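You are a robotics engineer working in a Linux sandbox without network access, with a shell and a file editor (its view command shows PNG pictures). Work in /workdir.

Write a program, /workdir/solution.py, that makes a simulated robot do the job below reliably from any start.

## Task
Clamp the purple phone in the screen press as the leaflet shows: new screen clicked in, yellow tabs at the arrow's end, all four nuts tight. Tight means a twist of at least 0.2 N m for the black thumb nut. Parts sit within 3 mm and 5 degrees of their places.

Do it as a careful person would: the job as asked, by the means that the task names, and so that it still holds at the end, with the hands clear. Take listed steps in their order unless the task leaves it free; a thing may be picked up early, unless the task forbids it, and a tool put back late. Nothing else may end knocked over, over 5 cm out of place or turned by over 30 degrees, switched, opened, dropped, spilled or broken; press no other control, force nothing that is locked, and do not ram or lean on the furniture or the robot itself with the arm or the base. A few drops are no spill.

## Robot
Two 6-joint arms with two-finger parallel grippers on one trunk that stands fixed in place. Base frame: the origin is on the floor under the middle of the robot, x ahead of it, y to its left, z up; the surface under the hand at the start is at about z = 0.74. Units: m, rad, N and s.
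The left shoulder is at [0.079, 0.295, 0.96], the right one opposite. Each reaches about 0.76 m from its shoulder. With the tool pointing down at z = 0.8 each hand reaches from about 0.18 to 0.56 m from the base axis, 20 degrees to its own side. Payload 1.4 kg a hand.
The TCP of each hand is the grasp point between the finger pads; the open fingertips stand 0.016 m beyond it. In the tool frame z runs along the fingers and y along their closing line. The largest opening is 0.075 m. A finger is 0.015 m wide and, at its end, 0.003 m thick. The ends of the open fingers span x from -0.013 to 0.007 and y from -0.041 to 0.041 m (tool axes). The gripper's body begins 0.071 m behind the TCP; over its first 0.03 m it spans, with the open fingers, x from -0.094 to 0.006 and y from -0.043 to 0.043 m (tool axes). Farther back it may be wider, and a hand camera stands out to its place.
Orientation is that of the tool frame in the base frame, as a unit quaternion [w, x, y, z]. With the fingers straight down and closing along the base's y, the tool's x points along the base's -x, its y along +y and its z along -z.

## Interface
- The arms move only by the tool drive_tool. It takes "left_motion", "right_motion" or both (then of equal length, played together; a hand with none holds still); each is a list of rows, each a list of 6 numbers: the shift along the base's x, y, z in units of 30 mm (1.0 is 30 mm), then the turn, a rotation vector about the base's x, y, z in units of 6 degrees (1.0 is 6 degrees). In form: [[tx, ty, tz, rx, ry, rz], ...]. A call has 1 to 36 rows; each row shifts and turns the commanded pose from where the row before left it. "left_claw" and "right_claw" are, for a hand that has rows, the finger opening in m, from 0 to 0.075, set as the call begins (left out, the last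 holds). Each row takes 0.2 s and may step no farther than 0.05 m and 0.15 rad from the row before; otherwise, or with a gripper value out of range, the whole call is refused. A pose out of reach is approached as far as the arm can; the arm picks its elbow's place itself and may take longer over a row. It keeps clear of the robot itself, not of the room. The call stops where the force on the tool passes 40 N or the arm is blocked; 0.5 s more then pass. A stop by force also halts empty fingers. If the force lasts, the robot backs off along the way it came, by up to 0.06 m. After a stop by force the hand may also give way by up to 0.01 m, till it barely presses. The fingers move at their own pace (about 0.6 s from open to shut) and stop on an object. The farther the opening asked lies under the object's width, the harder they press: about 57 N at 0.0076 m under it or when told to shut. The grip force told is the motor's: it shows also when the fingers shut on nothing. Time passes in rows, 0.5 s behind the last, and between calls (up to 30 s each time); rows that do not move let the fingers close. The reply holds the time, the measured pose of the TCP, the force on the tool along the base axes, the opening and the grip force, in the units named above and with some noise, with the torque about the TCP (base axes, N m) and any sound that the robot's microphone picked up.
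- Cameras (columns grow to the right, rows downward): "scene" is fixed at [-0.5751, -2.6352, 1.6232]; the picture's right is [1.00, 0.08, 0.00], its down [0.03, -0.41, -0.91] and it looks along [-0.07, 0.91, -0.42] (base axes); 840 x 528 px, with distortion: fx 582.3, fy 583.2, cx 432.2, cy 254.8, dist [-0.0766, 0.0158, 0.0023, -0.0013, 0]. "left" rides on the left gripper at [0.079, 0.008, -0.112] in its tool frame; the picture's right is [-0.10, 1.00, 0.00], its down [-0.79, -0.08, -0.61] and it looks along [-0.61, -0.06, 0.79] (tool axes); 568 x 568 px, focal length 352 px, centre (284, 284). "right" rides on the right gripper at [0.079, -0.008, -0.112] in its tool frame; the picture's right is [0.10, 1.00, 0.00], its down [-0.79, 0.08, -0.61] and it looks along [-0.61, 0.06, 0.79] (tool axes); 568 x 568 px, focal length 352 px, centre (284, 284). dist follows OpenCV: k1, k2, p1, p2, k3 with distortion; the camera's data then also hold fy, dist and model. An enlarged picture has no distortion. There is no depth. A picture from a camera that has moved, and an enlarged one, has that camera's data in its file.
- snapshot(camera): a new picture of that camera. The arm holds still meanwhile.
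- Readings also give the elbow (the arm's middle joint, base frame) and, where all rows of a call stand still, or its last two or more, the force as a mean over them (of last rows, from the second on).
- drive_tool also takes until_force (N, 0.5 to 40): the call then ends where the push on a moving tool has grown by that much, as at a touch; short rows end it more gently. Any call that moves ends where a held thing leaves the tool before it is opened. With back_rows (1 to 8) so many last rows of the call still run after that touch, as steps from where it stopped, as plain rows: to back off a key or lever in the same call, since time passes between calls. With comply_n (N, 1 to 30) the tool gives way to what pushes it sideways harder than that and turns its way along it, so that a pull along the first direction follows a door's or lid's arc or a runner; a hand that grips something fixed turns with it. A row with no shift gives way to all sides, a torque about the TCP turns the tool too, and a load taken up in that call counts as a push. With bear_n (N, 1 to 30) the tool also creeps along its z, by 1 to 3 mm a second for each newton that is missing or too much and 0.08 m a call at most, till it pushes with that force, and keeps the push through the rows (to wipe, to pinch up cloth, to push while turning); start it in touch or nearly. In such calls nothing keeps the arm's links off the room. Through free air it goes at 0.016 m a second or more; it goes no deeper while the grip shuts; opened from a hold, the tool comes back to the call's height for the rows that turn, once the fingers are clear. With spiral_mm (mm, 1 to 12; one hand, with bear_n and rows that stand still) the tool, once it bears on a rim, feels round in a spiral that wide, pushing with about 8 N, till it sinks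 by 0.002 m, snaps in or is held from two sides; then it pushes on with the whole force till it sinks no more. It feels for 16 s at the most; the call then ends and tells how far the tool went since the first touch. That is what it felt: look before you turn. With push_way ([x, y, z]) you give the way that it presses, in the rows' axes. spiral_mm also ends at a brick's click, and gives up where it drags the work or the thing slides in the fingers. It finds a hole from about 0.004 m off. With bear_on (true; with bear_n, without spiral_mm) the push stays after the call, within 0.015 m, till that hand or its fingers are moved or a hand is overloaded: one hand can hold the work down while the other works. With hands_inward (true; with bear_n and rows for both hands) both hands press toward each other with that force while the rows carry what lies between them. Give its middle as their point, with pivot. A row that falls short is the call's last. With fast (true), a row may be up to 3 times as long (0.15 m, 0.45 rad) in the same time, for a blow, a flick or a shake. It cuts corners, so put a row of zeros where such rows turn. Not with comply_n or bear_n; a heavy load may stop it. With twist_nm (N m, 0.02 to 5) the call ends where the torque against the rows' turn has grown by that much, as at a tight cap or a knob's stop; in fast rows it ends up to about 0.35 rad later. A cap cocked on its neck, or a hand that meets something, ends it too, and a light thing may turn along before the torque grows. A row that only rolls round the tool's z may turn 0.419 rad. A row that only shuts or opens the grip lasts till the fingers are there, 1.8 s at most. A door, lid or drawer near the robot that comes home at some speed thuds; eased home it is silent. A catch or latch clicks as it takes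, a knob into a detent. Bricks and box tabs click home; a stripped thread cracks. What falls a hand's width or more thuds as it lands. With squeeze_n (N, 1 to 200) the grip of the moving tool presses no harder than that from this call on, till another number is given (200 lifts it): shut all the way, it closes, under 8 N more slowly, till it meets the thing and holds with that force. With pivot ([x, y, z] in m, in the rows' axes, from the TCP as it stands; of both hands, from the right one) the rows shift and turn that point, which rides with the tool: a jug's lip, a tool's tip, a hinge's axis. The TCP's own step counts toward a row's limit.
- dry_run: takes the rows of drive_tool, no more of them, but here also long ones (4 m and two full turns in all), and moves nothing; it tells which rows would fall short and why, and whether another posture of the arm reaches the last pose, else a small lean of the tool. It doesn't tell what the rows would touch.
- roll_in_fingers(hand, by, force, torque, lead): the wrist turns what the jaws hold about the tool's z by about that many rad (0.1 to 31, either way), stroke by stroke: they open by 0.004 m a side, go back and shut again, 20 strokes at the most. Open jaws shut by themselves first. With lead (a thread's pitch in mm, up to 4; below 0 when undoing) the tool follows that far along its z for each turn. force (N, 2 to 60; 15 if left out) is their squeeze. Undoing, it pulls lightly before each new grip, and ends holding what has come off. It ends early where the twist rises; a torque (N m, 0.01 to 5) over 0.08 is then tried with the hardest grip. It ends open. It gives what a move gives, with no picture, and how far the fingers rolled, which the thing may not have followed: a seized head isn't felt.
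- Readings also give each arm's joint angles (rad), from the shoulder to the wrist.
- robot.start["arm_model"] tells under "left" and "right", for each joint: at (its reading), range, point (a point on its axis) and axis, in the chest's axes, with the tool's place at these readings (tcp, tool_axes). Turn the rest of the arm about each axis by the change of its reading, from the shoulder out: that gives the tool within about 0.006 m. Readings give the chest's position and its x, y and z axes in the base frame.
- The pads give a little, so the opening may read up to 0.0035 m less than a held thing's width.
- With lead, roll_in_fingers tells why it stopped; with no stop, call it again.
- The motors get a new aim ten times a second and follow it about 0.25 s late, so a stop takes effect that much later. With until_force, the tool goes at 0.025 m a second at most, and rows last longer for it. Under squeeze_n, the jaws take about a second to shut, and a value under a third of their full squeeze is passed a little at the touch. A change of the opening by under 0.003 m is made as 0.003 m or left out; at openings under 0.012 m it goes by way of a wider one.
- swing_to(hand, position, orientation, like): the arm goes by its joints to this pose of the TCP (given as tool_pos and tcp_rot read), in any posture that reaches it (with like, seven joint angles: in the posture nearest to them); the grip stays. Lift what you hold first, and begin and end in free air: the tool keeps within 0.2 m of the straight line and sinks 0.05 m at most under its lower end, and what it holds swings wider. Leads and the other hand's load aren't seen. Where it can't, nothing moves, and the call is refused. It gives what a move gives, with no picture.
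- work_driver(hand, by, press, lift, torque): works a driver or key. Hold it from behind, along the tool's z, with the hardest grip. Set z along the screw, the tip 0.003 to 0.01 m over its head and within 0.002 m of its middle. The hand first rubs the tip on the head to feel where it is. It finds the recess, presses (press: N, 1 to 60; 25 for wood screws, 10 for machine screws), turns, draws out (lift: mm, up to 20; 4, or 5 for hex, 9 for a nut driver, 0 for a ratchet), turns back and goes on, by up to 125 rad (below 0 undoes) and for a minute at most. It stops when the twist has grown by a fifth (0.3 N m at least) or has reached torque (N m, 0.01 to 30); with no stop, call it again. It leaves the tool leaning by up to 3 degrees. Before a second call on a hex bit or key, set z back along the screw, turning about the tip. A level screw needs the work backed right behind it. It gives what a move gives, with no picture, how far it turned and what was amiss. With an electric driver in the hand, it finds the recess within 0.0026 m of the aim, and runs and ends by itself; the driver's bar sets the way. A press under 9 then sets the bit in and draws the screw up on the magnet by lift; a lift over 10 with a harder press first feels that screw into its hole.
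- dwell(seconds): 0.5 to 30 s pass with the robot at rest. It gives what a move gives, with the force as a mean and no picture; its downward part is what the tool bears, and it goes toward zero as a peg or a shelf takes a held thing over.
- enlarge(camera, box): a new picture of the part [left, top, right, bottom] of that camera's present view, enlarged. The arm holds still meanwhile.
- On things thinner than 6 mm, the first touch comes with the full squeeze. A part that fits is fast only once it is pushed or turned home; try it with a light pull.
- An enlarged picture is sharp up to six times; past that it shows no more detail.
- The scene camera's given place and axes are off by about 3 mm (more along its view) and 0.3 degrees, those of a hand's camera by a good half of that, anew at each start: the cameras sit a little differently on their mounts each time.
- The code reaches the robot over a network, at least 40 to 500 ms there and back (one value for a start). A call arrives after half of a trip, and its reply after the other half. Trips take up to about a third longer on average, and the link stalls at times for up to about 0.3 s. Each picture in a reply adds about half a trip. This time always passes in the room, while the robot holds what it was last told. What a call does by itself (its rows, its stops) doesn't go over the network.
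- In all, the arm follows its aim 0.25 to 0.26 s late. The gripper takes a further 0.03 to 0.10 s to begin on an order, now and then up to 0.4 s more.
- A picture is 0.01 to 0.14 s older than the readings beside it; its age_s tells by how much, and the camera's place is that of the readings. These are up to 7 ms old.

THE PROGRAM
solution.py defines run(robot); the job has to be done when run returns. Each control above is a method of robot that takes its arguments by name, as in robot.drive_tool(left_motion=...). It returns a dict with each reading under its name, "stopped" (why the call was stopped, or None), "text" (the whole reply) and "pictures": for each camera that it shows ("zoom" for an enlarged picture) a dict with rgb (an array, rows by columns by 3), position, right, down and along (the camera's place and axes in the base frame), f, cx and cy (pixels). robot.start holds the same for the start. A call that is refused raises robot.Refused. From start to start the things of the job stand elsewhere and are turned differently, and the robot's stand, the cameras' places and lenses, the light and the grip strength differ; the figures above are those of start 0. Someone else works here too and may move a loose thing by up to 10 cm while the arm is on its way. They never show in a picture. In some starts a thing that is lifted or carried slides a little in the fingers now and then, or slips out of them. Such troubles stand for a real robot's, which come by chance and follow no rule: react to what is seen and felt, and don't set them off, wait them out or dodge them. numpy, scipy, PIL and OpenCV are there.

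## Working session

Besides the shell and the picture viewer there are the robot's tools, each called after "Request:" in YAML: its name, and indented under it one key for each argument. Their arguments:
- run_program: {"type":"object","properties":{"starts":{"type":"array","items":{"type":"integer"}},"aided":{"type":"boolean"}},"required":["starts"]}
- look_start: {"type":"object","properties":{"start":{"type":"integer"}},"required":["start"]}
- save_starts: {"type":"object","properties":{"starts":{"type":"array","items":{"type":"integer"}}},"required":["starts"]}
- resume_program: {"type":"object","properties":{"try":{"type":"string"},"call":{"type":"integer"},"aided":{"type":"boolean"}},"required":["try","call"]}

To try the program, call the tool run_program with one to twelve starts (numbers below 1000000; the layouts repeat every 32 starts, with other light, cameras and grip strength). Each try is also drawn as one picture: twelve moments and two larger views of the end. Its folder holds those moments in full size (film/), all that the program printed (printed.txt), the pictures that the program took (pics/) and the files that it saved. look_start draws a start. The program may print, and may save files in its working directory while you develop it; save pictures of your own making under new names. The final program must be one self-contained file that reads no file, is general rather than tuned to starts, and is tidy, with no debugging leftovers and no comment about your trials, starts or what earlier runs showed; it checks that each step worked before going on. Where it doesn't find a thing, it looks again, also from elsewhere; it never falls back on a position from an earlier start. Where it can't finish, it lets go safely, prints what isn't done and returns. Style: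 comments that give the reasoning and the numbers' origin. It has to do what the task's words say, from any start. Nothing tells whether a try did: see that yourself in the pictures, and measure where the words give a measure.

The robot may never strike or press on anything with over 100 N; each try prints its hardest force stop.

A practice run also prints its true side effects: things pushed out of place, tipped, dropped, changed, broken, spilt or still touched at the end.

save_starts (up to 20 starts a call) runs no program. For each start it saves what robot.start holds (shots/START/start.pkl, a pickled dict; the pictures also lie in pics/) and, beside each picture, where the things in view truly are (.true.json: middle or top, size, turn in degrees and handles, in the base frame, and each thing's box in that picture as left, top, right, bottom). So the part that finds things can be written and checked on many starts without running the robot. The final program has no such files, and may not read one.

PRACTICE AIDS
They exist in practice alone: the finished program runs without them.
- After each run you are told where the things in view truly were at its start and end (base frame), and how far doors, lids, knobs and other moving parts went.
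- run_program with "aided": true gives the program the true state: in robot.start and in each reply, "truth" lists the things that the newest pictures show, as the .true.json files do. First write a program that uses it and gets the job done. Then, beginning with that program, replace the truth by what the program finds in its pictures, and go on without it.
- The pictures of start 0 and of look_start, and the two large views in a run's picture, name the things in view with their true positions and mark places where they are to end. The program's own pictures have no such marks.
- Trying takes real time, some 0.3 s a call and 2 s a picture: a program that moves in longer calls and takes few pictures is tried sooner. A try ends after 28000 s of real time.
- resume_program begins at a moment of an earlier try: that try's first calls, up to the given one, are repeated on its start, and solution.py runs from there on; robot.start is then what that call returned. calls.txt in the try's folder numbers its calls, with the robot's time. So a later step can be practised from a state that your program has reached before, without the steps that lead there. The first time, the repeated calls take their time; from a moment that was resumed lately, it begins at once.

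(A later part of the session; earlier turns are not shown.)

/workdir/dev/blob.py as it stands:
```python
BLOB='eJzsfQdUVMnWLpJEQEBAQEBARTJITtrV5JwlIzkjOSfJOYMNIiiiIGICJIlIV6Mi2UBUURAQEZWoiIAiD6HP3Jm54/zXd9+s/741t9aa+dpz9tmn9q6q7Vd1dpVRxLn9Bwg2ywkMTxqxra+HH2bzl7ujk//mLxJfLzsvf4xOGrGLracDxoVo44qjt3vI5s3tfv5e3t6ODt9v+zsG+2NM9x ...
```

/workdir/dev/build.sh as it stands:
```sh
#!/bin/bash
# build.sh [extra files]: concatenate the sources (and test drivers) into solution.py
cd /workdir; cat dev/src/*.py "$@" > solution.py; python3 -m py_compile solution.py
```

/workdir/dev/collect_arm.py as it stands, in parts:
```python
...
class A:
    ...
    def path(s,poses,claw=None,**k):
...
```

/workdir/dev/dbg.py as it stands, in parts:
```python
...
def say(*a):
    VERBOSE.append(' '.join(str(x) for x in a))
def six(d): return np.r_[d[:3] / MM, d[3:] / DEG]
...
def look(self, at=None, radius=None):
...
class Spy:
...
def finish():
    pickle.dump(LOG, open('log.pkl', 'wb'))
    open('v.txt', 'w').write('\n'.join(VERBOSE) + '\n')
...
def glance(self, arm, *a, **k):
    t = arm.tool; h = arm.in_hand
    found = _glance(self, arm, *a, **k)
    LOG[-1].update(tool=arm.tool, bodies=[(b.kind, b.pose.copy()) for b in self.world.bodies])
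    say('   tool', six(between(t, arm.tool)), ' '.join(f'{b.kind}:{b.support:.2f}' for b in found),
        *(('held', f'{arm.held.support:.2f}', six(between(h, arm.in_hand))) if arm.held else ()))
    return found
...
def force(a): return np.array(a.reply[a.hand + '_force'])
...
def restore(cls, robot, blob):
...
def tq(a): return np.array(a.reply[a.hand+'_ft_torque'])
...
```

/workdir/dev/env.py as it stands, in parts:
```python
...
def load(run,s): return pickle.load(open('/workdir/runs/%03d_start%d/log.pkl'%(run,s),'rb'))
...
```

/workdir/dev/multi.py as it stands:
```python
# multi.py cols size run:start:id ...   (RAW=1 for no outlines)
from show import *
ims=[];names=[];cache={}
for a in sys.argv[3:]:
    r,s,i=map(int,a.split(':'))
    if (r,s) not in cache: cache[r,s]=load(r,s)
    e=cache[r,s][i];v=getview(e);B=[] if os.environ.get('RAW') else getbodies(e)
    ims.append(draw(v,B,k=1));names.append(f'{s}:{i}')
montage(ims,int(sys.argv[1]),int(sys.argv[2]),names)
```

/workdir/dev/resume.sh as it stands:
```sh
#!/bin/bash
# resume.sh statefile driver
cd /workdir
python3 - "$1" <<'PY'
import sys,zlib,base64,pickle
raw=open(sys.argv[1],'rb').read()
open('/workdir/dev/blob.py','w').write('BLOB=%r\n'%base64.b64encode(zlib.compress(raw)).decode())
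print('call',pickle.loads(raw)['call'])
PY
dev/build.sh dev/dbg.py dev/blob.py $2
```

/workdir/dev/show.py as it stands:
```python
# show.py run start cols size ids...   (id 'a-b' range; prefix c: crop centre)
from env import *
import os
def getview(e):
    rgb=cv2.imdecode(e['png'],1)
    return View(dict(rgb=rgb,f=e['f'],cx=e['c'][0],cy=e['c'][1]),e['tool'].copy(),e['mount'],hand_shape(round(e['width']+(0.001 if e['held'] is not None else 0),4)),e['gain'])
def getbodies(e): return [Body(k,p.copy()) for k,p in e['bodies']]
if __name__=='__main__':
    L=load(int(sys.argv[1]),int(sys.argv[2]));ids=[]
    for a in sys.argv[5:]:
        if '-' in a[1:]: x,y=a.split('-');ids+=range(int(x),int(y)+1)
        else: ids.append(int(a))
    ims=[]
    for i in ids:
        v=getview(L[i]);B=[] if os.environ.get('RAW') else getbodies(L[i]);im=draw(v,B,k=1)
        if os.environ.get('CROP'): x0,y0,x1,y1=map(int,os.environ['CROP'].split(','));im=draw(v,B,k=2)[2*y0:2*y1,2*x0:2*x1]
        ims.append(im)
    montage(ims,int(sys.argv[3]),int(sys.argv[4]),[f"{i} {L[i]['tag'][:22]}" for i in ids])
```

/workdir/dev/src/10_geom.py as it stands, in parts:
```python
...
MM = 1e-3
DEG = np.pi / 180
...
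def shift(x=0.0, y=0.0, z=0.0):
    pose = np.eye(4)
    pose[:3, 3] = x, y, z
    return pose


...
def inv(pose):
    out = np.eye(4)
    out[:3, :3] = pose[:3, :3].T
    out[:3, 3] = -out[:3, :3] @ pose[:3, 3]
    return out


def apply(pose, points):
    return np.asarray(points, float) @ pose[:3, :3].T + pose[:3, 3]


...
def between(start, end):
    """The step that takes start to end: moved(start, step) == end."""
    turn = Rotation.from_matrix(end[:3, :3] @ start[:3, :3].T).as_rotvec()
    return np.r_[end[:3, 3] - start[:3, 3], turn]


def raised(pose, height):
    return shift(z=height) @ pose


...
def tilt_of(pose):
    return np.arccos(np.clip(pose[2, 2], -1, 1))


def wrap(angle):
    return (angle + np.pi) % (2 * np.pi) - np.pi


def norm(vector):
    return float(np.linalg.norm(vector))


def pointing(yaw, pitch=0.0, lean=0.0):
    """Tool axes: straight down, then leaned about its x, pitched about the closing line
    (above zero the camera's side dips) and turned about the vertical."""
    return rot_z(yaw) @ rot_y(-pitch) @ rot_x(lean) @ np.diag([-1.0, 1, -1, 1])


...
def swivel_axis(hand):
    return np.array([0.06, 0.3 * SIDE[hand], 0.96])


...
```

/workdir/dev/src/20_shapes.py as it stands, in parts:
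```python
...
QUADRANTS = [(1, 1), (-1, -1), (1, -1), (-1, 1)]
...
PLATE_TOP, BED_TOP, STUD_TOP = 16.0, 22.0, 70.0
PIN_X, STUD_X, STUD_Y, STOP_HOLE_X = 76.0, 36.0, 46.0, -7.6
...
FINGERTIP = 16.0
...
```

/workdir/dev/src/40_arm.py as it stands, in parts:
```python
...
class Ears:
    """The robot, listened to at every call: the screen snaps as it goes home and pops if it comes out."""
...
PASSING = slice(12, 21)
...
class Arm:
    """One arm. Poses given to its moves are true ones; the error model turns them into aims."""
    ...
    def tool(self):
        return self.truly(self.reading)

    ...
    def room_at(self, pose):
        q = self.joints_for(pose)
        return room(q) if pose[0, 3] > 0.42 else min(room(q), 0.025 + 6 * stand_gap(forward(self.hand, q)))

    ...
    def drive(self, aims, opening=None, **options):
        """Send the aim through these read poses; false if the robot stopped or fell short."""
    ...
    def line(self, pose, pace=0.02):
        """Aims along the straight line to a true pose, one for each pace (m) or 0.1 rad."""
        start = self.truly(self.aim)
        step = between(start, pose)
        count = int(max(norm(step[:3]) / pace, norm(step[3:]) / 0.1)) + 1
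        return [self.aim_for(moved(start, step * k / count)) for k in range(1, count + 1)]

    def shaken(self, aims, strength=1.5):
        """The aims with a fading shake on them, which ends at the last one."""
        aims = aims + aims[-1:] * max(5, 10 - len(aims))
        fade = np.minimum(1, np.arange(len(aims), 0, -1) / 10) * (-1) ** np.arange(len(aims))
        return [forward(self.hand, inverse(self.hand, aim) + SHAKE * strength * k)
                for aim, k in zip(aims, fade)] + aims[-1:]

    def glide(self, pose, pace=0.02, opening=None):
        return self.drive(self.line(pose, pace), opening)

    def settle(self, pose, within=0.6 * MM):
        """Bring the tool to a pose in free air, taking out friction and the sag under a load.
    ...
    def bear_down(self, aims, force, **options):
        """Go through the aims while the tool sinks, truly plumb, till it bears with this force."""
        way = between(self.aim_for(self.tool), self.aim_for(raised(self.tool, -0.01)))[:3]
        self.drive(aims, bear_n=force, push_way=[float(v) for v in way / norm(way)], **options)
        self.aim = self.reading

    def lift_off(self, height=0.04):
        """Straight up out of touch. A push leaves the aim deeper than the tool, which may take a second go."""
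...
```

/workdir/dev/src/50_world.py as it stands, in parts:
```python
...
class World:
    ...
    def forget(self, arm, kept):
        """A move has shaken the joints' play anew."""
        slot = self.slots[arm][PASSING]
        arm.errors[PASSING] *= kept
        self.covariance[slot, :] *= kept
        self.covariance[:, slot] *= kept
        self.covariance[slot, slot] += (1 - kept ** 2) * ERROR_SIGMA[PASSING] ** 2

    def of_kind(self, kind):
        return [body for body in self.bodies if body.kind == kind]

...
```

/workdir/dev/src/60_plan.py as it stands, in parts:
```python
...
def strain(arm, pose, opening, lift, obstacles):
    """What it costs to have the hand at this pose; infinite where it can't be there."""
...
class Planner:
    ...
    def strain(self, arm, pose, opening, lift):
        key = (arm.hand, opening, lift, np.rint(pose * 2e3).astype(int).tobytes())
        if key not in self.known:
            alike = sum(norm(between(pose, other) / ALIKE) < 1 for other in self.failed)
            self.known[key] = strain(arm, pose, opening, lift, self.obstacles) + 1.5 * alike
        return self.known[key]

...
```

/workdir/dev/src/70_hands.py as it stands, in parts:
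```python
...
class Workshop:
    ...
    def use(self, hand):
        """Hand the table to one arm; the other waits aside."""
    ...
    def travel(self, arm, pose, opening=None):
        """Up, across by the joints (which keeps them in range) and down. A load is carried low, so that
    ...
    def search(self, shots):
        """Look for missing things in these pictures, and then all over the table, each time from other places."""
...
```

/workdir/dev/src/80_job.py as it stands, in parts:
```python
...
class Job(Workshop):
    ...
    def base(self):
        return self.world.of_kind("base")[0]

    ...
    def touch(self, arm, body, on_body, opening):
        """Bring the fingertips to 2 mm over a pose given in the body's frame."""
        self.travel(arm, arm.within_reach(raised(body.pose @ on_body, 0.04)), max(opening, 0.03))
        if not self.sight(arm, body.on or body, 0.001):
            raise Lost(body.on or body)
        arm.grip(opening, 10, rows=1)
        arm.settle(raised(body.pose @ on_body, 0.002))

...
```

View /workdir/dev/v.png

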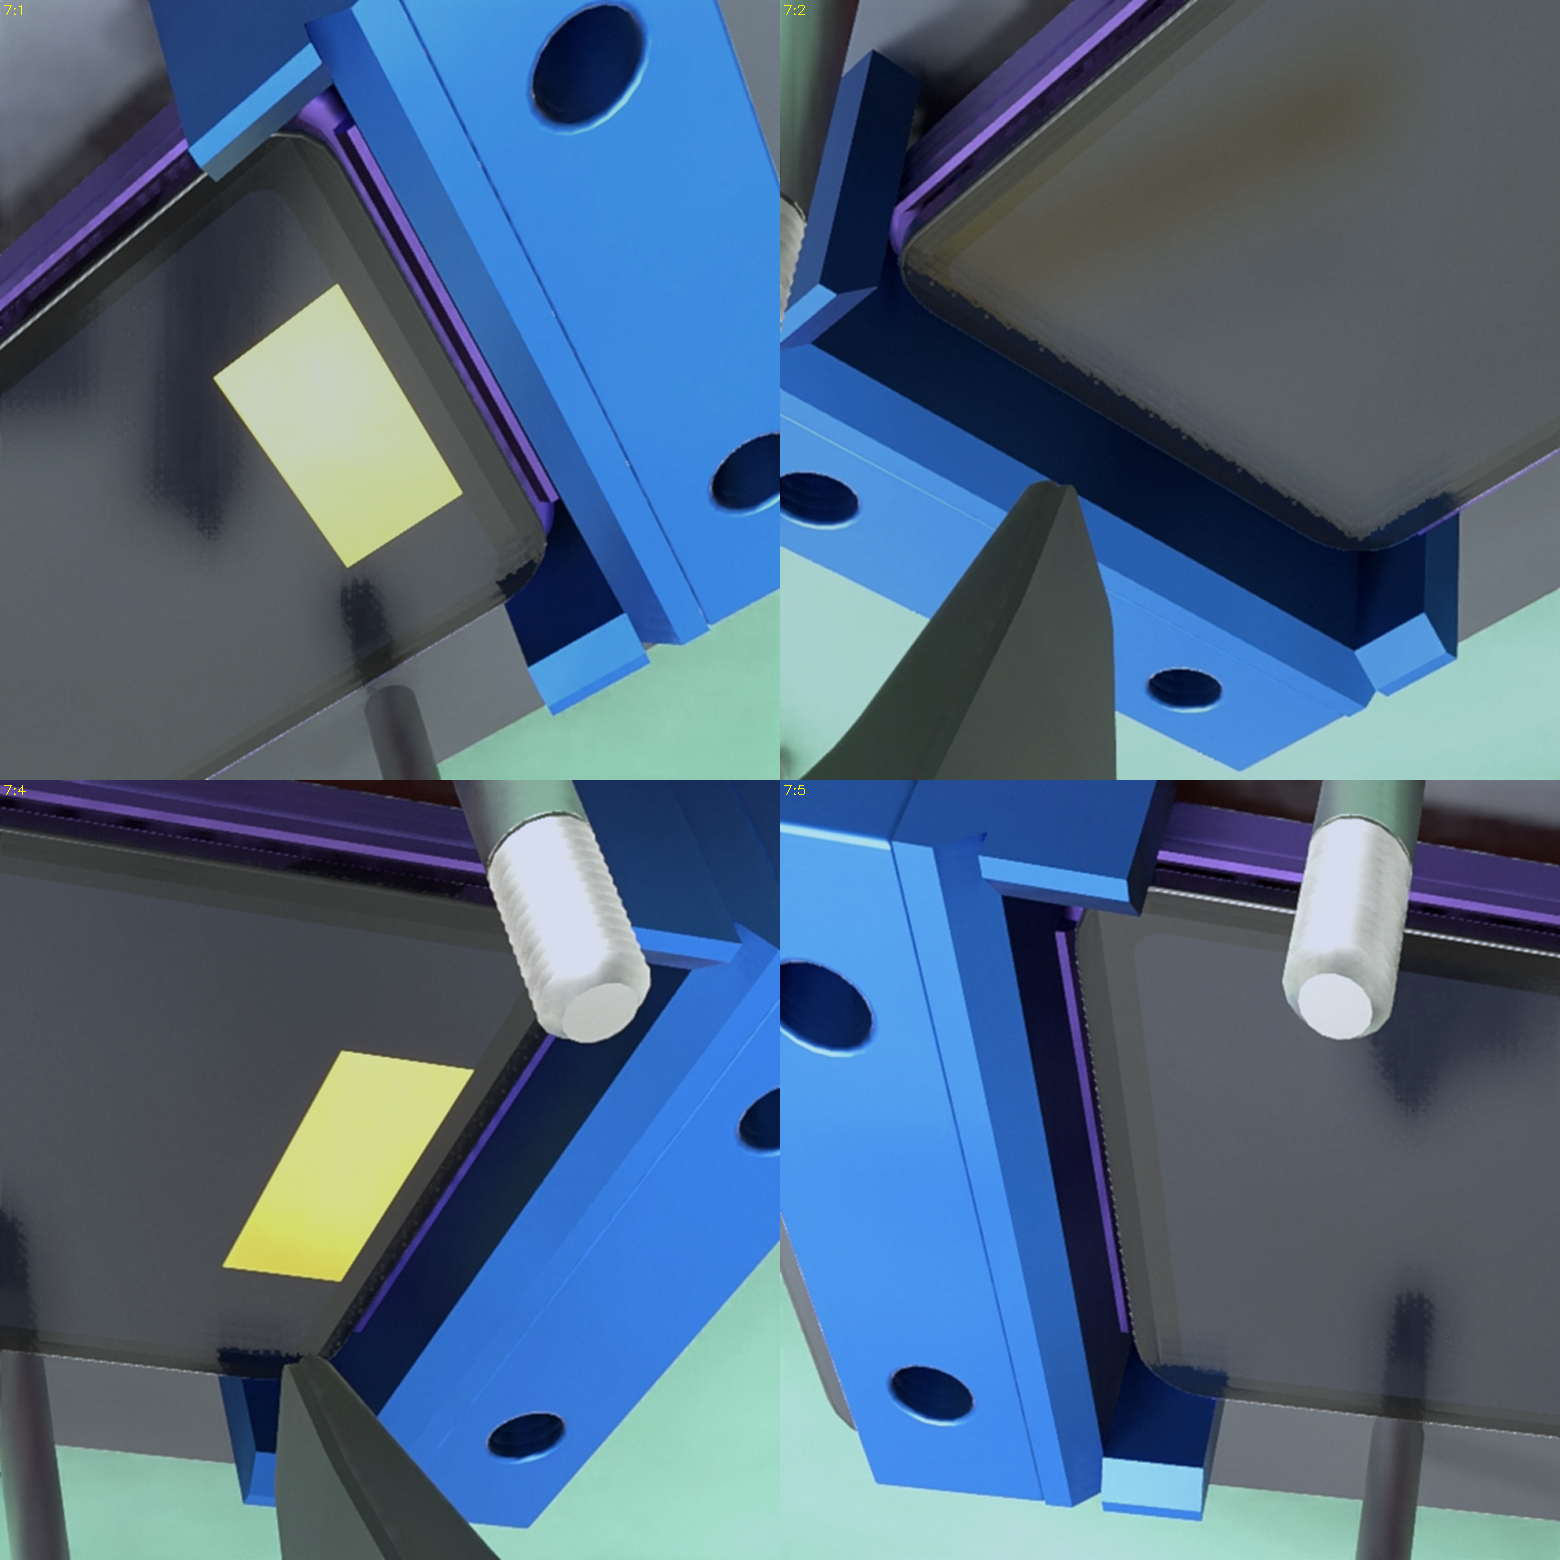

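```bash
cd /workdir/dev; cat > t43.py <<'EOF'
import glob,re,pickle,numpy as np,os,sys
sys.path.insert(0,'/workdir/dev')
for d in sorted(glob.glob('/workdir/runs/0[234]*')):
    try: L=open(d+'/v.txt').read().split('\n')
    except: continue
    idx=[i for i,l in enumerate(L) if l.startswith('== saved screen')]
    if not idx: continue
    seg=[]
    for l in L[idx[0]+1:]:
        seg.append(l)
        if l.startswith('click') or l.startswith('== '): break
    pics=[int(re.search(r'pic (\d+)',l).group(1)) for l in seg if '[pic' in l]
    if not pics: continue
    e=pickle.load(open(d+'/log.pkl','rb'))[pics[0]]
    T=e['tool']; B=dict(e['bodies'])
    tilt=180-np.degrees(np.arccos(T[2,2]))
    rel=np.linalg.inv(B['phone'])@B['screen']
    relb=np.linalg.inv(B['base'])@B['phone']
    ev=[('SNAP' if 'snap' in l else re.sub(r' +',' ',l.replace('{}','').replace('bear ','').split(' t ')[0])) for l in seg if 'snap' in l or l.startswith('bear')]
    print(d.split('/')[-1],e['hand'][0],(B['base'][:2,3]*1e3).round(),'tilt %.0f'%tilt,(rel[:3,3]*1e3).round(1),(relb[:2,3]*1e3).round(1),ev[:3])
EOF
python3 t43.py
```

```text
021_start0 l [533. 161.] tilt 1 [-0.  -0.4  5.7] [-0.5 -0.7] []
028_start1 l [573. 261.] tilt 1 [ 1.  -0.6  5.8] [-0.4  1.6] ['SNAP']
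028_start10 l [461. 275.] tilt 0 [ 0.5 -0.2  5.3] [0.2 0.4] ['SNAP']
028_start2 l [476. 193.] tilt 1 [-0.8  0.3  6.2] [-0.5  0. ] []
028_start24 l [511. 148.] tilt 1 [-0.5  0.2  5.7] [-0.1 -0.9] ['SNAP']
028_start3 l [493. 175.] tilt 0 [ 0.5 -0.6  5.6] [-0.3  0.4] ['SNAP']
028_start6 l [452. 196.] tilt 0 [-0.7  0.4  5.8] [-0.1 -0.8] ['SNAP']
028_start8 l [412. 244.] tilt 0 [0.4 0.3 5.8] [-0.4  0.1] ['SNAP']
038_start1 l [573. 262.] tilt 1 [0.6 0.7 5.8] [-0.6 -0.9] ['SNAP', '20 z 782.2 F [ 0.7 1.6 20.9]']
038_start10 l [462. 275.] tilt 1 [ 0.2 -0.7  5.3] [-0.3  1. ] ['SNAP', '20 z 785.0 F [ 0.1 2.7 20.3]']
038_start3 l [492. 176.] tilt 0 [-0.7 -0.8  5.3] [-0.4  1.1] ['SNAP', '20 z 784.0 F [-3.4 -2.1 21.2]']
040_start10 l [461. 275.] tilt 1 [-0.3 -0.1  5.2] [0.2 0.6] ['SNAP', '20 z 784.9 F [-0.4 2.3 21. ]']
040_start13 l [546. 168.] tilt 1 [-0.2 -0.1  5.1] [ 0.7 -1.2] ['SNAP', '20 z 781.8 F [-4.7 -1.4 21.6]']
040_start15 l [468. 248.] tilt 1 [-0.7 -0.7  5.8] [-0.9  0.4] ['SNAP', '20 z 783.6 F [ 1.3 2.1 20.5]']
040_start19 l [539. 304.] tilt 0 [-1.  -0.3  5.8] [-0.2 -0.2] ['SNAP', '20 z 781.5 F [-5. 2.4 20.7]']
040_start21 l [561. 224.] tilt 1 [-1.   0.2  5.9] [-0.2  0. ] ['SNAP', '20 z 782.9 F [-3.9 -1.8 21.3]']
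040_start24 l [511. 148.] tilt 0 [-0.8 -0.1  5.5] [-0.3 -0.1] ['SNAP', '20 z 783.4 F [-1.1 -2.4 21.1]']
040_start26 l [555. 101.] tilt 11 [ 1.4 -0.5  5.8] [-1.2 -0.2] ['SNAP', '20 z 783.5 F [-2.7 5.9 19.8]']
040_start29 l [562. 180.] tilt 0 [-0.5 -0.   5.9] [-0.1  0.9] ['SNAP', '20 z 782.7 F [-0.5 3.4 21.4]']
040_start4 l [489. 137.] tilt 0 [ 0.4 -0.4  5.4] [0.2 0.8] ['SNAP', '20 z 783.5 F [-4.7 -1.9 20.6]']
040_start5 l [506. 189.] tilt 1 [-0.8 -0.1  5.7] [ 0.9 -0.8] ['SNAP', '20 z 783.7 F [-2.4 2.2 20.7]']
040_start8 l [412. 244.] tilt 0 [-0.1 -0.9  5.1] [-0.5  1.4] ['SNAP', '20 z 784.5 F [-1.8 -2.8 20.4]']
043_start15 l [467. 247.] tilt 1 [-0.7 -0.9  5.5] [-0.4  0.7] ['SNAP', '20 z 783.5 F [-2.5 3.4 21.3]']
043_start21 l [561. 224.] tilt 1 [-1.3 -0.   6. ] [-0.3  0.4] ['SNAP', '20 z 783.1 F [-2.6 -2.6 21.8]']
043_start23 l [549.  75.] tilt 10 [ 0.1 -0.2  5.9] [-0.5  0.4] ['20 z 785.1 F [-4.3 0.3 22.9]', '25 z 784.3 F [-4.8 0.3 26. ]', '3 z 788.0 F [ 5.6 -4.7 6.2]']
043_start26 l [556. 102.] tilt 11 [-0.6  0.2  5.9] [-0.   0.9] ['SNAP', '20 z 783.4 F [ 0. 5.1 21.5]']
043_start7 l [553.  93.] tilt 10 [-0.4 -0.1  6. ] [0.2 0.4] ['20 z 784.2 F [-3.4 1.3 20.6]', '25 z 783.0 F [-5.5 1.8 25. ]', '3 z 787.0 F [ 5.6 -4.6 6.2]']
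043_start8 l [412. 243.] tilt 1 [-0.6  0.4  5.7] [ 0.3 -0.2] ['SNAP', '20 z 784.5 F [-1. -2.2 21.1]']
```

```bash
cd /workdir/dev; cat > d13.py <<'EOF'
def tr(w, tag, arm):
    r = w.robot.snapshot(camera=arm.hand)
    T = {t['name']: t for t in r.get('truth', [])}
    say(tag, [(v['centre'], v['yaw'], v['tilt'], v['foot_top_z']) for k, v in T.items() if 'screen' in k and 'base' not in k or 'purple' in k],
        'tool', arm.tool[:3, 3] / MM, 'tips', apply(arm.tool, [0, 0, .016]) / MM, 'tilt', round(180 - tilt_of(arm.tool) / DEG, 1), 'q', np.array(arm.reply[arm.hand + '_joint angles']) / DEG, 'F', force(arm), tq(arm) * 10)
    arm.look()
_bd = Arm.bear_down
def run(robot):
    w = restore(Job, Ears(Spy(robot)), BLOB)
    try:
        body = w.world.of_kind('screen')[0]
        planner, top = w.planner(body), body.pieces[0].points[:, 2].max() + 0.003
        options = [(abs(pitch) / 15 + planner.strain(arm, body.pose @ tips, 0.0, 0.02), arm, tips)
                   for arm, yaw, pitch in product(w.arms.values(), range(0, 360, 15), range(-20, 51, 10))
                   for tips in [shift(z=top) @ pointing(yaw * DEG, pitch * DEG) @ shift(z=-FINGERTIP * MM)]]
        cost, arm, tips = min(options, key=lambda item: item[0] - 0.5 * min(item[1].room_at(body.pose @ item[2]), 0.6))
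        w.touch(w.use(arm.hand), body, tips, 0.0)
        tr(w, 'before', arm)
        for f in (8, 15, 20, 25):
            arm.bear_down([arm.aim] * 12, f)
            tr(w, f, arm)
        for k in range(5):
            if w.robot.clicked: break
            arm.drive([raised(arm.aim, -0.003)] * 4)
            tr(w, k, arm)
        arm.lift_off()
    except Exception:
        say(traceback.format_exc())
    finish()
EOF
./resume.sh runs/043_start7/screen.state dev/d13.py
```

```text
call 185
```

Request:
resume_program:
  try: "043_start7"
  call: 185
  aided: true

```text
start 7: the program ran to its end; ended at 495 s after 37 calls; force stops 0; side effects: none; picture: runs/046_start7/film.png
truly, at the start (base frame, m): screen press base middle [0.563, 0.097, 0.775], turned -77.0 degrees; purple phone middle [0.405, 0.348, 0.756], turned -69.0 degrees; yellow cushion pad middle [0.573, 0.413, 0.756], turned -69.0 degrees; pressure plate middle [0.593, -0.18, 0.757], turned -90.0 degrees; blue end stop middle [0.414, 0.12, 0.753], turned 48.0 degrees; red clamp bar middle [0.518, -0.18, 0.757], turned -90.0 degrees; blue end stop middle [0.386, 0.012, 0.753], turned -14.0 degrees; red clamp bar middle [0.463, -0.18, 0.757], turned -90.0 degrees; new black screen middle [0.489, 0.38, 0.753], turned -69.0 degrees; black thumb nut middle [0.32, -0.1, 0.748], turned -151.0 degrees; black thumb nut middle [0.331, -0.157, 0.748], turned 20.0 degrees; black thumb nut middle [0.332, -0.218, 0.748], turned -26.0 degrees; black thumb nut middle [0.522, -0.317, 0.748], turned 151.0 degrees; clamp rest middle [0.503, -0.18, 0.746], turned -90.0 degrees; phone rest middle [0.489, 0.38, 0.746], turned -69.0 degrees
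truly, at the end (base frame, m): screen press base middle [0.563, 0.097, 0.775], turned -77.0 degrees; purple phone middle [0.564, 0.098, 0.766], turned -77.0 degrees; yellow cushion pad middle [0.573, 0.413, 0.756], turned -69.0 degrees; pressure plate middle [0.593, -0.18, 0.757], turned -90.0 degrees; blue end stop middle [0.548, 0.164, 0.769], turned 103.0 degrees; red clamp bar middle [0.518, -0.18, 0.757], turned -90.0 degrees; blue end stop middle [0.579, 0.03, 0.769], turned -78.0 degrees; red clamp bar middle [0.463, -0.18, 0.757], turned -90.0 degrees; new black screen middle [0.564, 0.097, 0.771], turned -77.0 degrees; black thumb nut middle [0.332, -0.218, 0.748], turned -26.0 degrees; black thumb nut middle [0.522, -0.317, 0.748], turned 151.0 degrees; leaflet middle [0.807, 0.113, 0.873], turned -95.0 degrees; clamp rest middle [0.503, -0.18, 0.746], turned -90.0 degrees; phone rest middle [0.489, 0.38, 0.746], turned -69.0 degrees; screw stand middle [0.588, -0.64, 0.746], turned -90.0 degrees
```

```bash
cd /workdir/dev; cat ../runs/046_start7/v.txt | cut -c1-400
```

```text
  [pic 0 call 187 t 440 glance<glance]
   tool [ 0.8 -0.1  0.8 -0.1 -0.2  0.1] phone:0.72 screen:1.00 base:0.79 stop:0.84 stop:0.85
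  grip left 0.0 -> 0.0007 0.2 F [-3.3  1.8 -0.3]
  settle left [-0.5 -0.1 -0.8  0.1  0.   0.2] F [ 8.3 -5.  -2.3]
before [([0.563, 0.097, 0.766], -77.0, 0, [0.762, 0.77]), ([0.563, 0.097, 0.771], -77.0, 0, [0.769, 0.772])] tool [550.9  90.4 790.7] tips [552.9  92.2 774.9] tilt 9.8 q [  29.4   64.4    0.    51.3   59.6   97.6 -107. ] F [ 8.3 -5.  -2.3] [ 0.1  0.8 -0.1]
  [pic 1 call 193 t 453 tr<run]
bear 8 {} z 786.6 F [-6.1  3.7  9.4] t 458
8 [([0.563, 0.097, 0.766], -77.0, 0, [0.762, 0.77]), ([0.564, 0.097, 0.771], -77.0, 0, [0.769, 0.772])] tool [550.6  91.5 786.6] tips [552.6  93.4 770.8] tilt 10.1 q [  29.4   64.5    0.    52.1   58.7   98.  -107. ] F [-6.1  3.7  9.4] [-4.1  3.  -1. ]
  [pic 2 call 196 t 458 tr<run]
bear 15 {} z 785.1 F [-4.1  1.7 16.6] t 463
15 [([0.564, 0.098, 0.766], -77.0, 0, [0.762, 0.77]), ([0.564, 0.098, 0.771], -77.0, 0, [0.769, 0.772])] tool [551.4  92.3 785.1] tips [553.4  94.4 769.3] tilt 10.4 q [  29.4   64.7    0.    52.2   58.5   98.3 -107. ] F [-4.1  1.7 16.6] [-5.7  5.3 -1.5]
  [pic 3 call 199 t 463 tr<run]
bear 20 {} z 784.0 F [-5.7  2.5 20.3] t 468
20 [([0.564, 0.098, 0.766], -77.0, 0, [0.762, 0.77]), ([0.564, 0.098, 0.771], -77.0, 0, [0.769, 0.772])] tool [552.1  92.4 784. ] tips [554.3  94.5 768.3] tilt 10.7 q [  29.4   64.7    0.    52.4   58.    98.7 -107. ] F [-5.7  2.5 20.3] [-8.   6.5 -1.9]
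  [pic 4 call 202 t 468 tr<run]
bear 25 {} z 783.0 F [-5.7  2.2 25.2] t 473
25 [([0.564, 0.098, 0.766], -77.0, 0, [0.762, 0.77]), ([0.564, 0.098, 0.771], -77.0, 0, [0.769, 0.772])] tool [552.8  93.1 783. ] tips [555.1  95.2 767.3] tilt 11.2 q [  29.4   64.8    0.    52.7   57.5   99.  -107. ] F [-5.7  2.2 25.2] [-10.1   8.1  -2.5]
  [pic 5 call 205 t 473 tr<run]
0 [([0.564, 0.098, 0.766], -77.0, 0, [0.762, 0.77]), ([0.564, 0.098, 0.771], -77.0, 0, [0.769, 0.772])] tool [552.7  94.2 781.2] tips [555.   96.4 765.5] tilt 11.4 q [  29.4   65.1    0.    52.5   57.6   99.3 -107. ] F [-6.4  2.3 28.9] [-11.8   8.5  -2.9]
  [pic 6 call 208 t 476 tr<run]
1 [([0.564, 0.098, 0.766], -77.0, 0, [0.762, 0.77]), ([0.564, 0.098, 0.771], -77.0, 0, [0.769, 0.772])] tool [551.7  94.8 779.1] tips [553.9  97.1 763.4] tilt 11.4 q [  29.4   65.1    0.    53.    57.3   99.3 -107. ] F [-2.5  0.7 30.3] [-12.1  10.1  -2.6]
  [pic 7 call 211 t 479 tr<run]
2 [([0.564, 0.098, 0.766], -77.0, 0, [0.762, 0.77]), ([0.564, 0.098, 0.771], -77.0, 0, [0.769, 0.772])] tool [551.3  95.2 776. ] tips [553.5  97.6 760.4] tilt 11.4 q [  29.4   65.4    0.    53.1   57.1   99.4 -107. ] F [-2.9  1.7 29.1] [-12.5  10.   -3.2]
  [pic 8 call 214 t 482 tr<run]
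3 [([0.564, 0.098, 0.766], -77.0, 0, [0.762, 0.77]), ([0.564, 0.098, 0.771], -77.0, 0, [0.769, 0.772])] tool [551.2  95.5 775.1] tips [553.4  97.9 759.5] tilt 11.4 q [  29.4   65.6    0.    53.    57.    99.5 -107. ] F [-7.5  2.3 31.7] [-13.1  10.   -3.4]
  [pic 9 call 217 t 486 tr<run]
4 [([0.564, 0.098, 0.766], -77.0, 0, [0.762, 0.77]), ([0.564, 0.098, 0.771], -77.0, 0, [0.769, 0.772])] tool [551.7  96.  774.2] tips [553.9  98.4 758.6] tilt 11.6 q [  29.4   65.7    0.    52.9   57.    99.7 -107. ] F [-8.   3.8 34.7] [-14.5  11.2  -4.1]
  [pic 10 call 220 t 489 tr<run]
```

```bash
cd /workdir/dev; for s in 7 23 21 26 15 8; do grep -B3 "sits phone" ../runs/043_start$s/v.txt | grep -o "pic [0-9]*" | tr '\n' ' '; grep "plan screen\|plan phone" ../runs/043_start$s/v.txt | grep -v X | cut -c1-100; done
```

```text
pic 42 plan phone left 1.3 yaw -0 pitch 20 lean 0 tip [ 0.   0.  -1.3] to [554.   93.1 762.2]
plan screen left 1.5 yaw -0 pitch 20 lean 0 tip [ 0.   0.  -2.3] to [554.2  93.4 775.9]
pic 38 plan phone left 1.3 yaw -0 pitch 20 lean 0 tip [ 0.   0.  -1.3] to [548.   75.  762.2]
plan screen left 1.3 yaw -0 pitch 20 lean 0 tip [ 0.   0.  -2.3] to [547.7  75.7 776. ]
pic 38 plan phone left 0.9 yaw 180 pitch 10 lean 0 tip [ 5.  -0.  -2.1] to [561.6 224.6 762.3]
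plan screen left 2.8 yaw 180 pitch 30 lean 0 tip [ 0.   0.  -1.5] to [561.2 223.9 776.1]
pic 38 plan phone left 4.4 yaw -0 pitch 30 lean 0 tip [10.   0.  -0.5] to [556.  101.3 762.4]
plan screen left 4.0 yaw -0 pitch 30 lean 0 tip [ 0.   0.  -1.5] to [556.  102.2 776.2]
pic 41 plan phone left 5.0 yaw -0 pitch -0 lean 0 tip [-20.   0.  -3.] skew to [467.5 245.7 761.8]
plan screen left 2.0 yaw -0 pitch -0 lean 0 tip [30.  0. -4.] to [466.8 246.8 775.7]
pic 42 plan phone left 0.9 yaw 180 pitch 10 lean 0 tip [ 5.  -0.  -2.1] to [413.9 242.8 762.3]
plan screen left 0.2 yaw 180 pitch -0 lean 0 tip [ 5. -0. -4.] to [412.1 242.5 776.2]
```

```bash
cd /workdir/dev; RAW=1 python3 multi.py 3 520 43:7:42 43:23:38 43:26:38 43:21:38 43:15:41 43:8:42
```

```text
(no output)
```

View /workdir/dev/v.png

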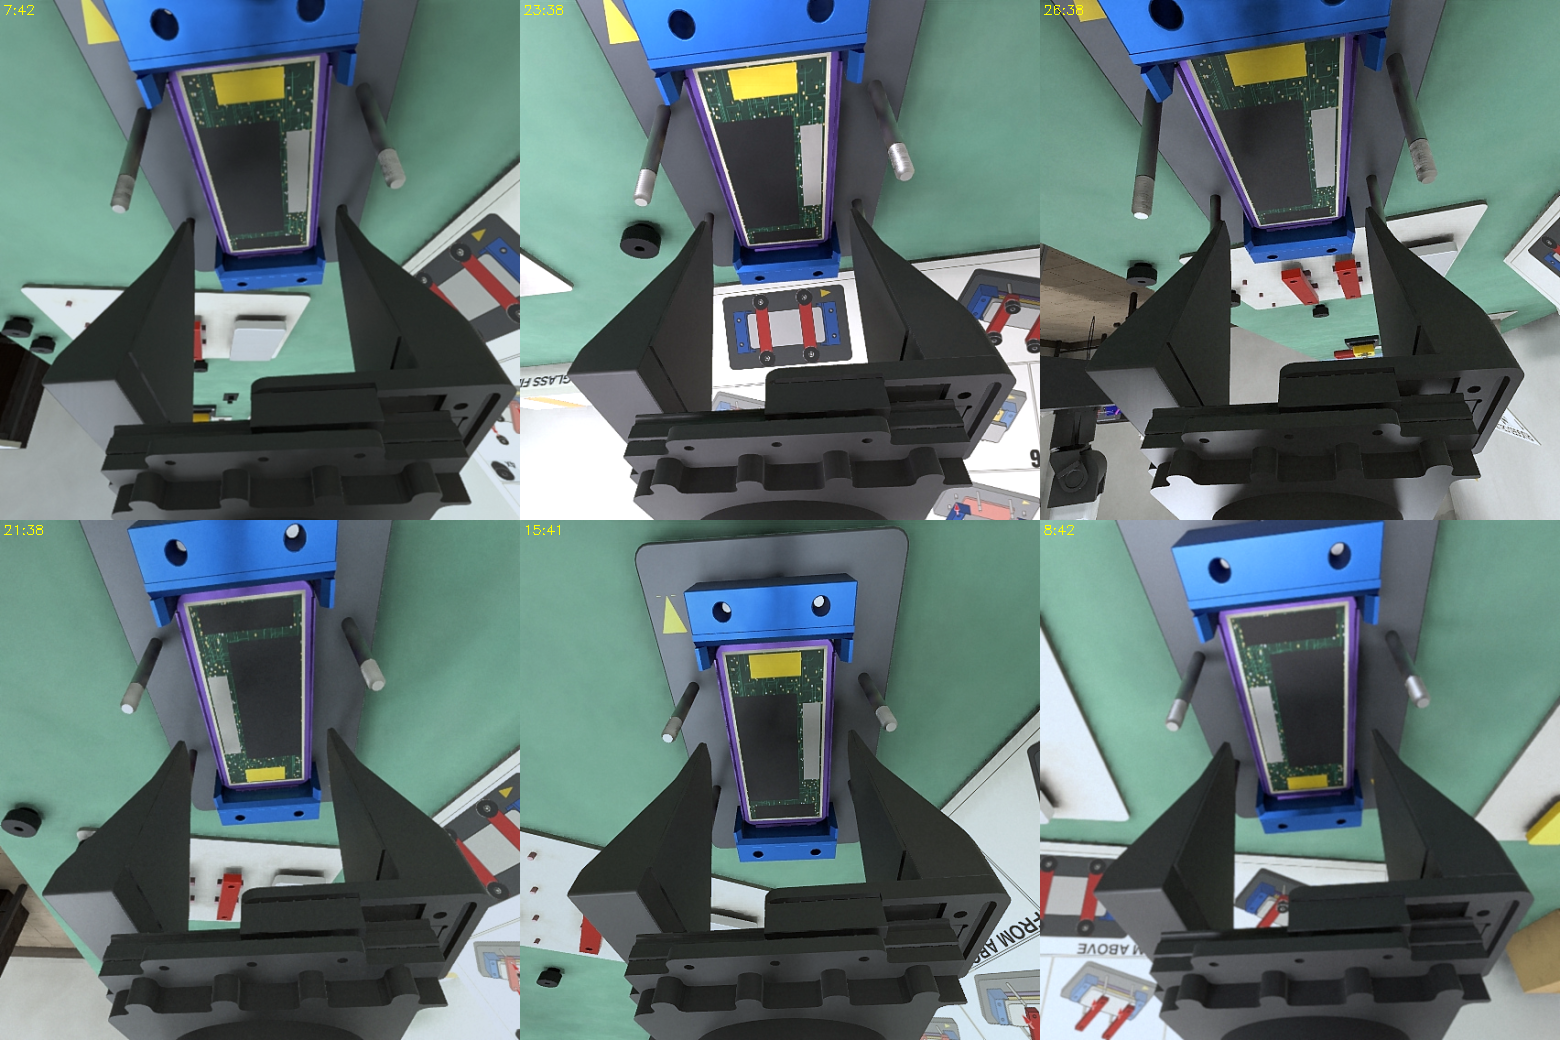

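```bash
cd /workdir/dev; RAW=1 python3 multi.py 3 520 46:7:1 46:7:2 46:7:4 46:7:6 46:7:8 46:7:10
```

```text
(no output)
```

View /workdir/dev/v.png

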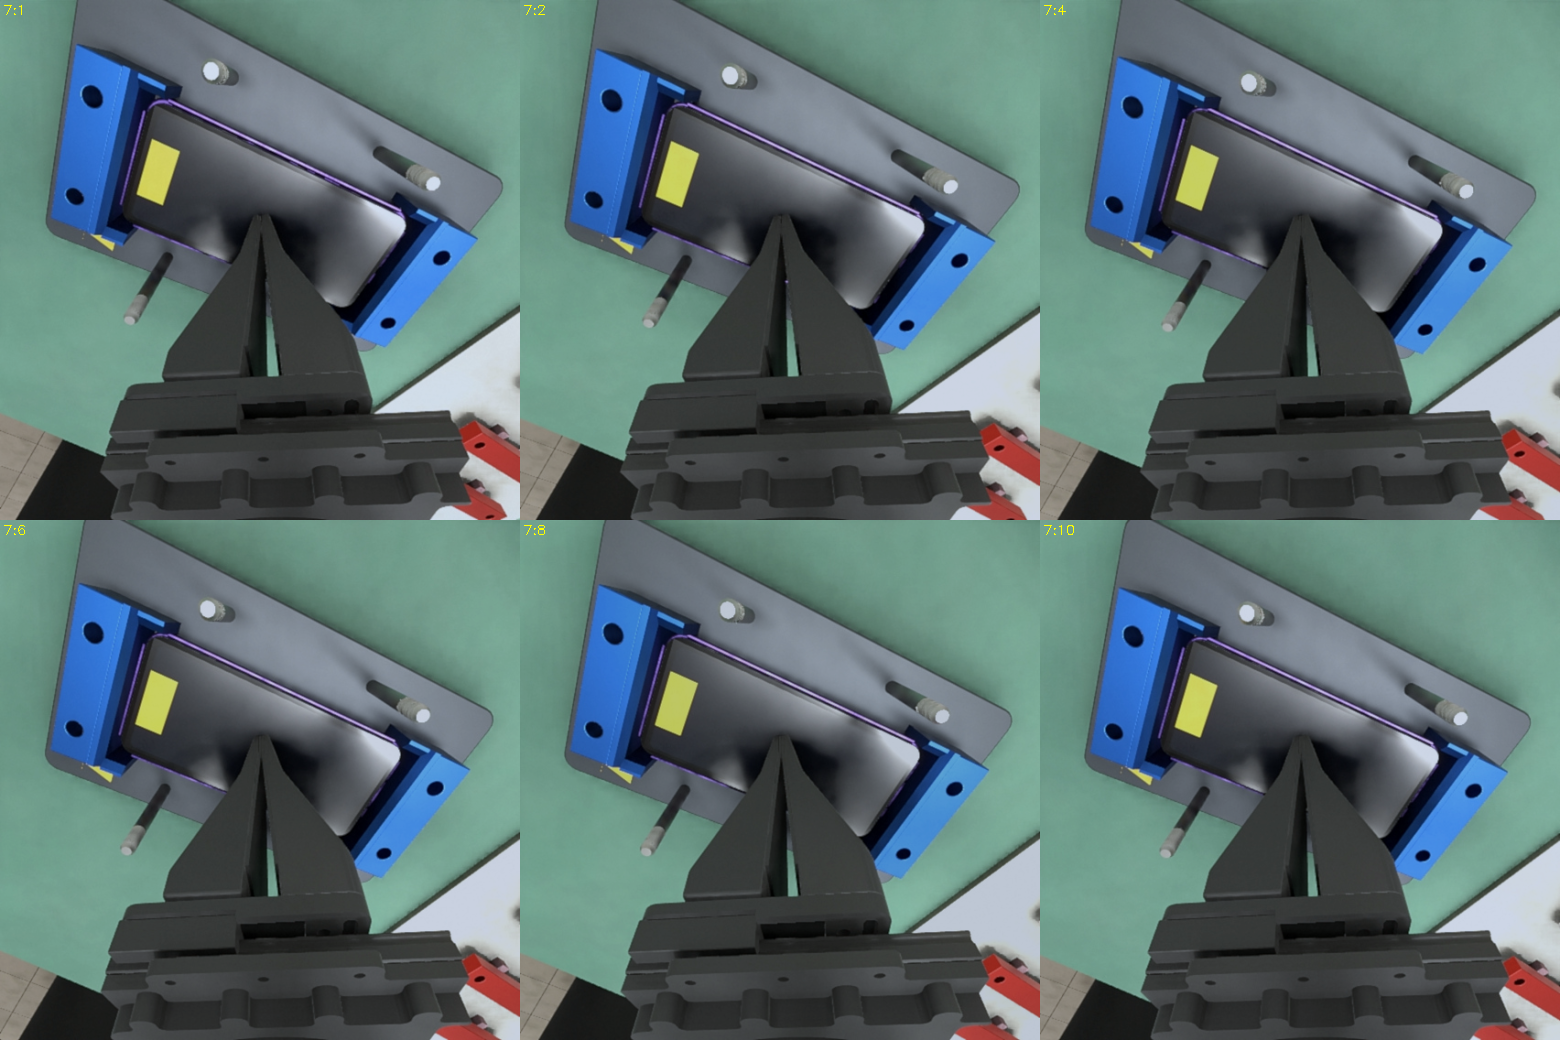

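```bash
cd /workdir/dev; cat > d13.py <<'EOF'
def run(robot):
    w = restore(Job, Ears(Spy(robot)), BLOB)
    try:
        arm = w.use('left')
        studs = [np.array([i * STUD_X, j * STUD_Y, STUD_TOP]) * MM for i, j in QUADRANTS]
        stud = min(studs, key=lambda s: norm(apply(w.base.pose, s) - swivel_axis('left')))
        out = w.base.pose[:3, 1] * np.sign(stud[1])
        yaw = np.arctan2(-out[1], -out[0])
        first = True
        for mode, depth, aside in [('x', d, 0) for d in (8, 16, 24, 32, 40, 48)] + [('y', d, a) for d, a in ((12, 0), (22, 0), (32, 0), (45, 0), (32, 15), (45, 25))]:
            top = apply(w.base.pose, stud)
            if mode == 'x':
                R = pointing(yaw); reach = (7 + depth * 1.1) * MM; side = 0
            else:
                R = pointing(yaw - np.pi / 2) if abs(wrap(yaw - np.pi / 2 + 0.5)) < abs(wrap(yaw + np.pi / 2 + 0.5)) else pointing(yaw + np.pi / 2); reach = (6 + depth * 0.3) * MM; side = R[:3, 0] * aside * MM
            def at(d): return shift(*(top + out * d + side + [0, 0, (16 - depth) * MM])) @ R
            if first or (mode == 'y' and depth == 12):
                arm.lift_off(0.05)
                w.travel(arm, raised(at(reach + 0.012), 0.05), 0.0); first = False
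                w.glance(arm, w.base)
            arm.settle(at(reach + 0.008))
            for d in (reach - 0.008, reach - 0.016):
                arm.drive(arm.shaken(arm.line(at(d), 0.002), 1.0))
                arm.errors[PASSING] *= 0; w.world.forget(arm, 0.0)
                w.world.covariance[w.world.slots[arm][PASSING], w.world.slots[arm][PASSING]] *= 9
                w.glance(arm, w.base)
                say('PROBE', mode, depth, aside, 'stud in tool', apply(inv(arm.tool), apply(w.base.pose, stud)) / MM, 'w', arm.width, 'F', force(arm), 'lag', six(between(arm.aim, arm.reading))[:3])
            arm.glide(at(reach + 0.016), 0.004)
        arm.lift_off(0.06)
    except Exception:
        say(traceback.format_exc())
    finish()
EOF
./resume.sh runs/043_start7/screen.state dev/d13.py
```

```text
call 185
```

Request:
resume_program:
  try: "043_start7"
  call: 185

```text
start 7: the program ran to its end; ended at 743 s after 112 calls; force stops 0; side effects: none; picture: runs/047_start7/film.png
truly, at the start (base frame, m): screen press base middle [0.563, 0.097, 0.775], turned -77.0 degrees; purple phone middle [0.405, 0.348, 0.756], turned -69.0 degrees; yellow cushion pad middle [0.573, 0.413, 0.756], turned -69.0 degrees; pressure plate middle [0.593, -0.18, 0.757], turned -90.0 degrees; blue end stop middle [0.414, 0.12, 0.753], turned 48.0 degrees; red clamp bar middle [0.518, -0.18, 0.757], turned -90.0 degrees; blue end stop middle [0.386, 0.012, 0.753], turned -14.0 degrees; red clamp bar middle [0.463, -0.18, 0.757], turned -90.0 degrees; new black screen middle [0.489, 0.38, 0.753], turned -69.0 degrees; black thumb nut middle [0.32, -0.1, 0.748], turned -151.0 degrees; black thumb nut middle [0.331, -0.157, 0.748], turned 20.0 degrees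; black thumb nut middle [0.332, -0.218, 0.748], turned -26.0 degrees; black thumb nut middle [0.522, -0.317, 0.748], turned 151.0 degrees; clamp rest middle [0.503, -0.18, 0.746], turned -90.0 degrees; phone rest middle [0.489, 0.38, 0.746], turned -69.0 degrees
truly, at the end (base frame, m): screen press base middle [0.563, 0.097, 0.775], turned -77.0 degrees; purple phone middle [0.563, 0.097, 0.766], turned -77.0 degrees; yellow cushion pad middle [0.573, 0.413, 0.756], turned -69.0 degrees; pressure plate middle [0.593, -0.18, 0.757], turned -90.0 degrees; blue end stop middle [0.548, 0.164, 0.769], turned 103.0 degrees; red clamp bar middle [0.518, -0.18, 0.757], turned -90.0 degrees; blue end stop middle [0.579, 0.03, 0.769], turned -77.0 degrees; red clamp bar middle [0.463, -0.18, 0.757], turned -90.0 degrees; new black screen middle [0.563, 0.097, 0.771], turned -77.0 degrees; black thumb nut middle [0.32, -0.1, 0.748], turned -151.0 degrees; black thumb nut middle [0.331, -0.157, 0.748], turned 20.0 degrees; black thumb nut middle [0.332, -0.218, 0.748], turned -26.0 degrees; black thumb nut middle [0.522, -0.317, 0.748], turned 151.0 degrees; phone rest middle [0.489, 0.38, 0.746], turned -69.0 degrees; leaflet middle [0.807, 0.113, 0.873], turned -95.0 degrees; clamp rest middle [0.503, -0.18, 0.746], turned -90.0 degrees
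```

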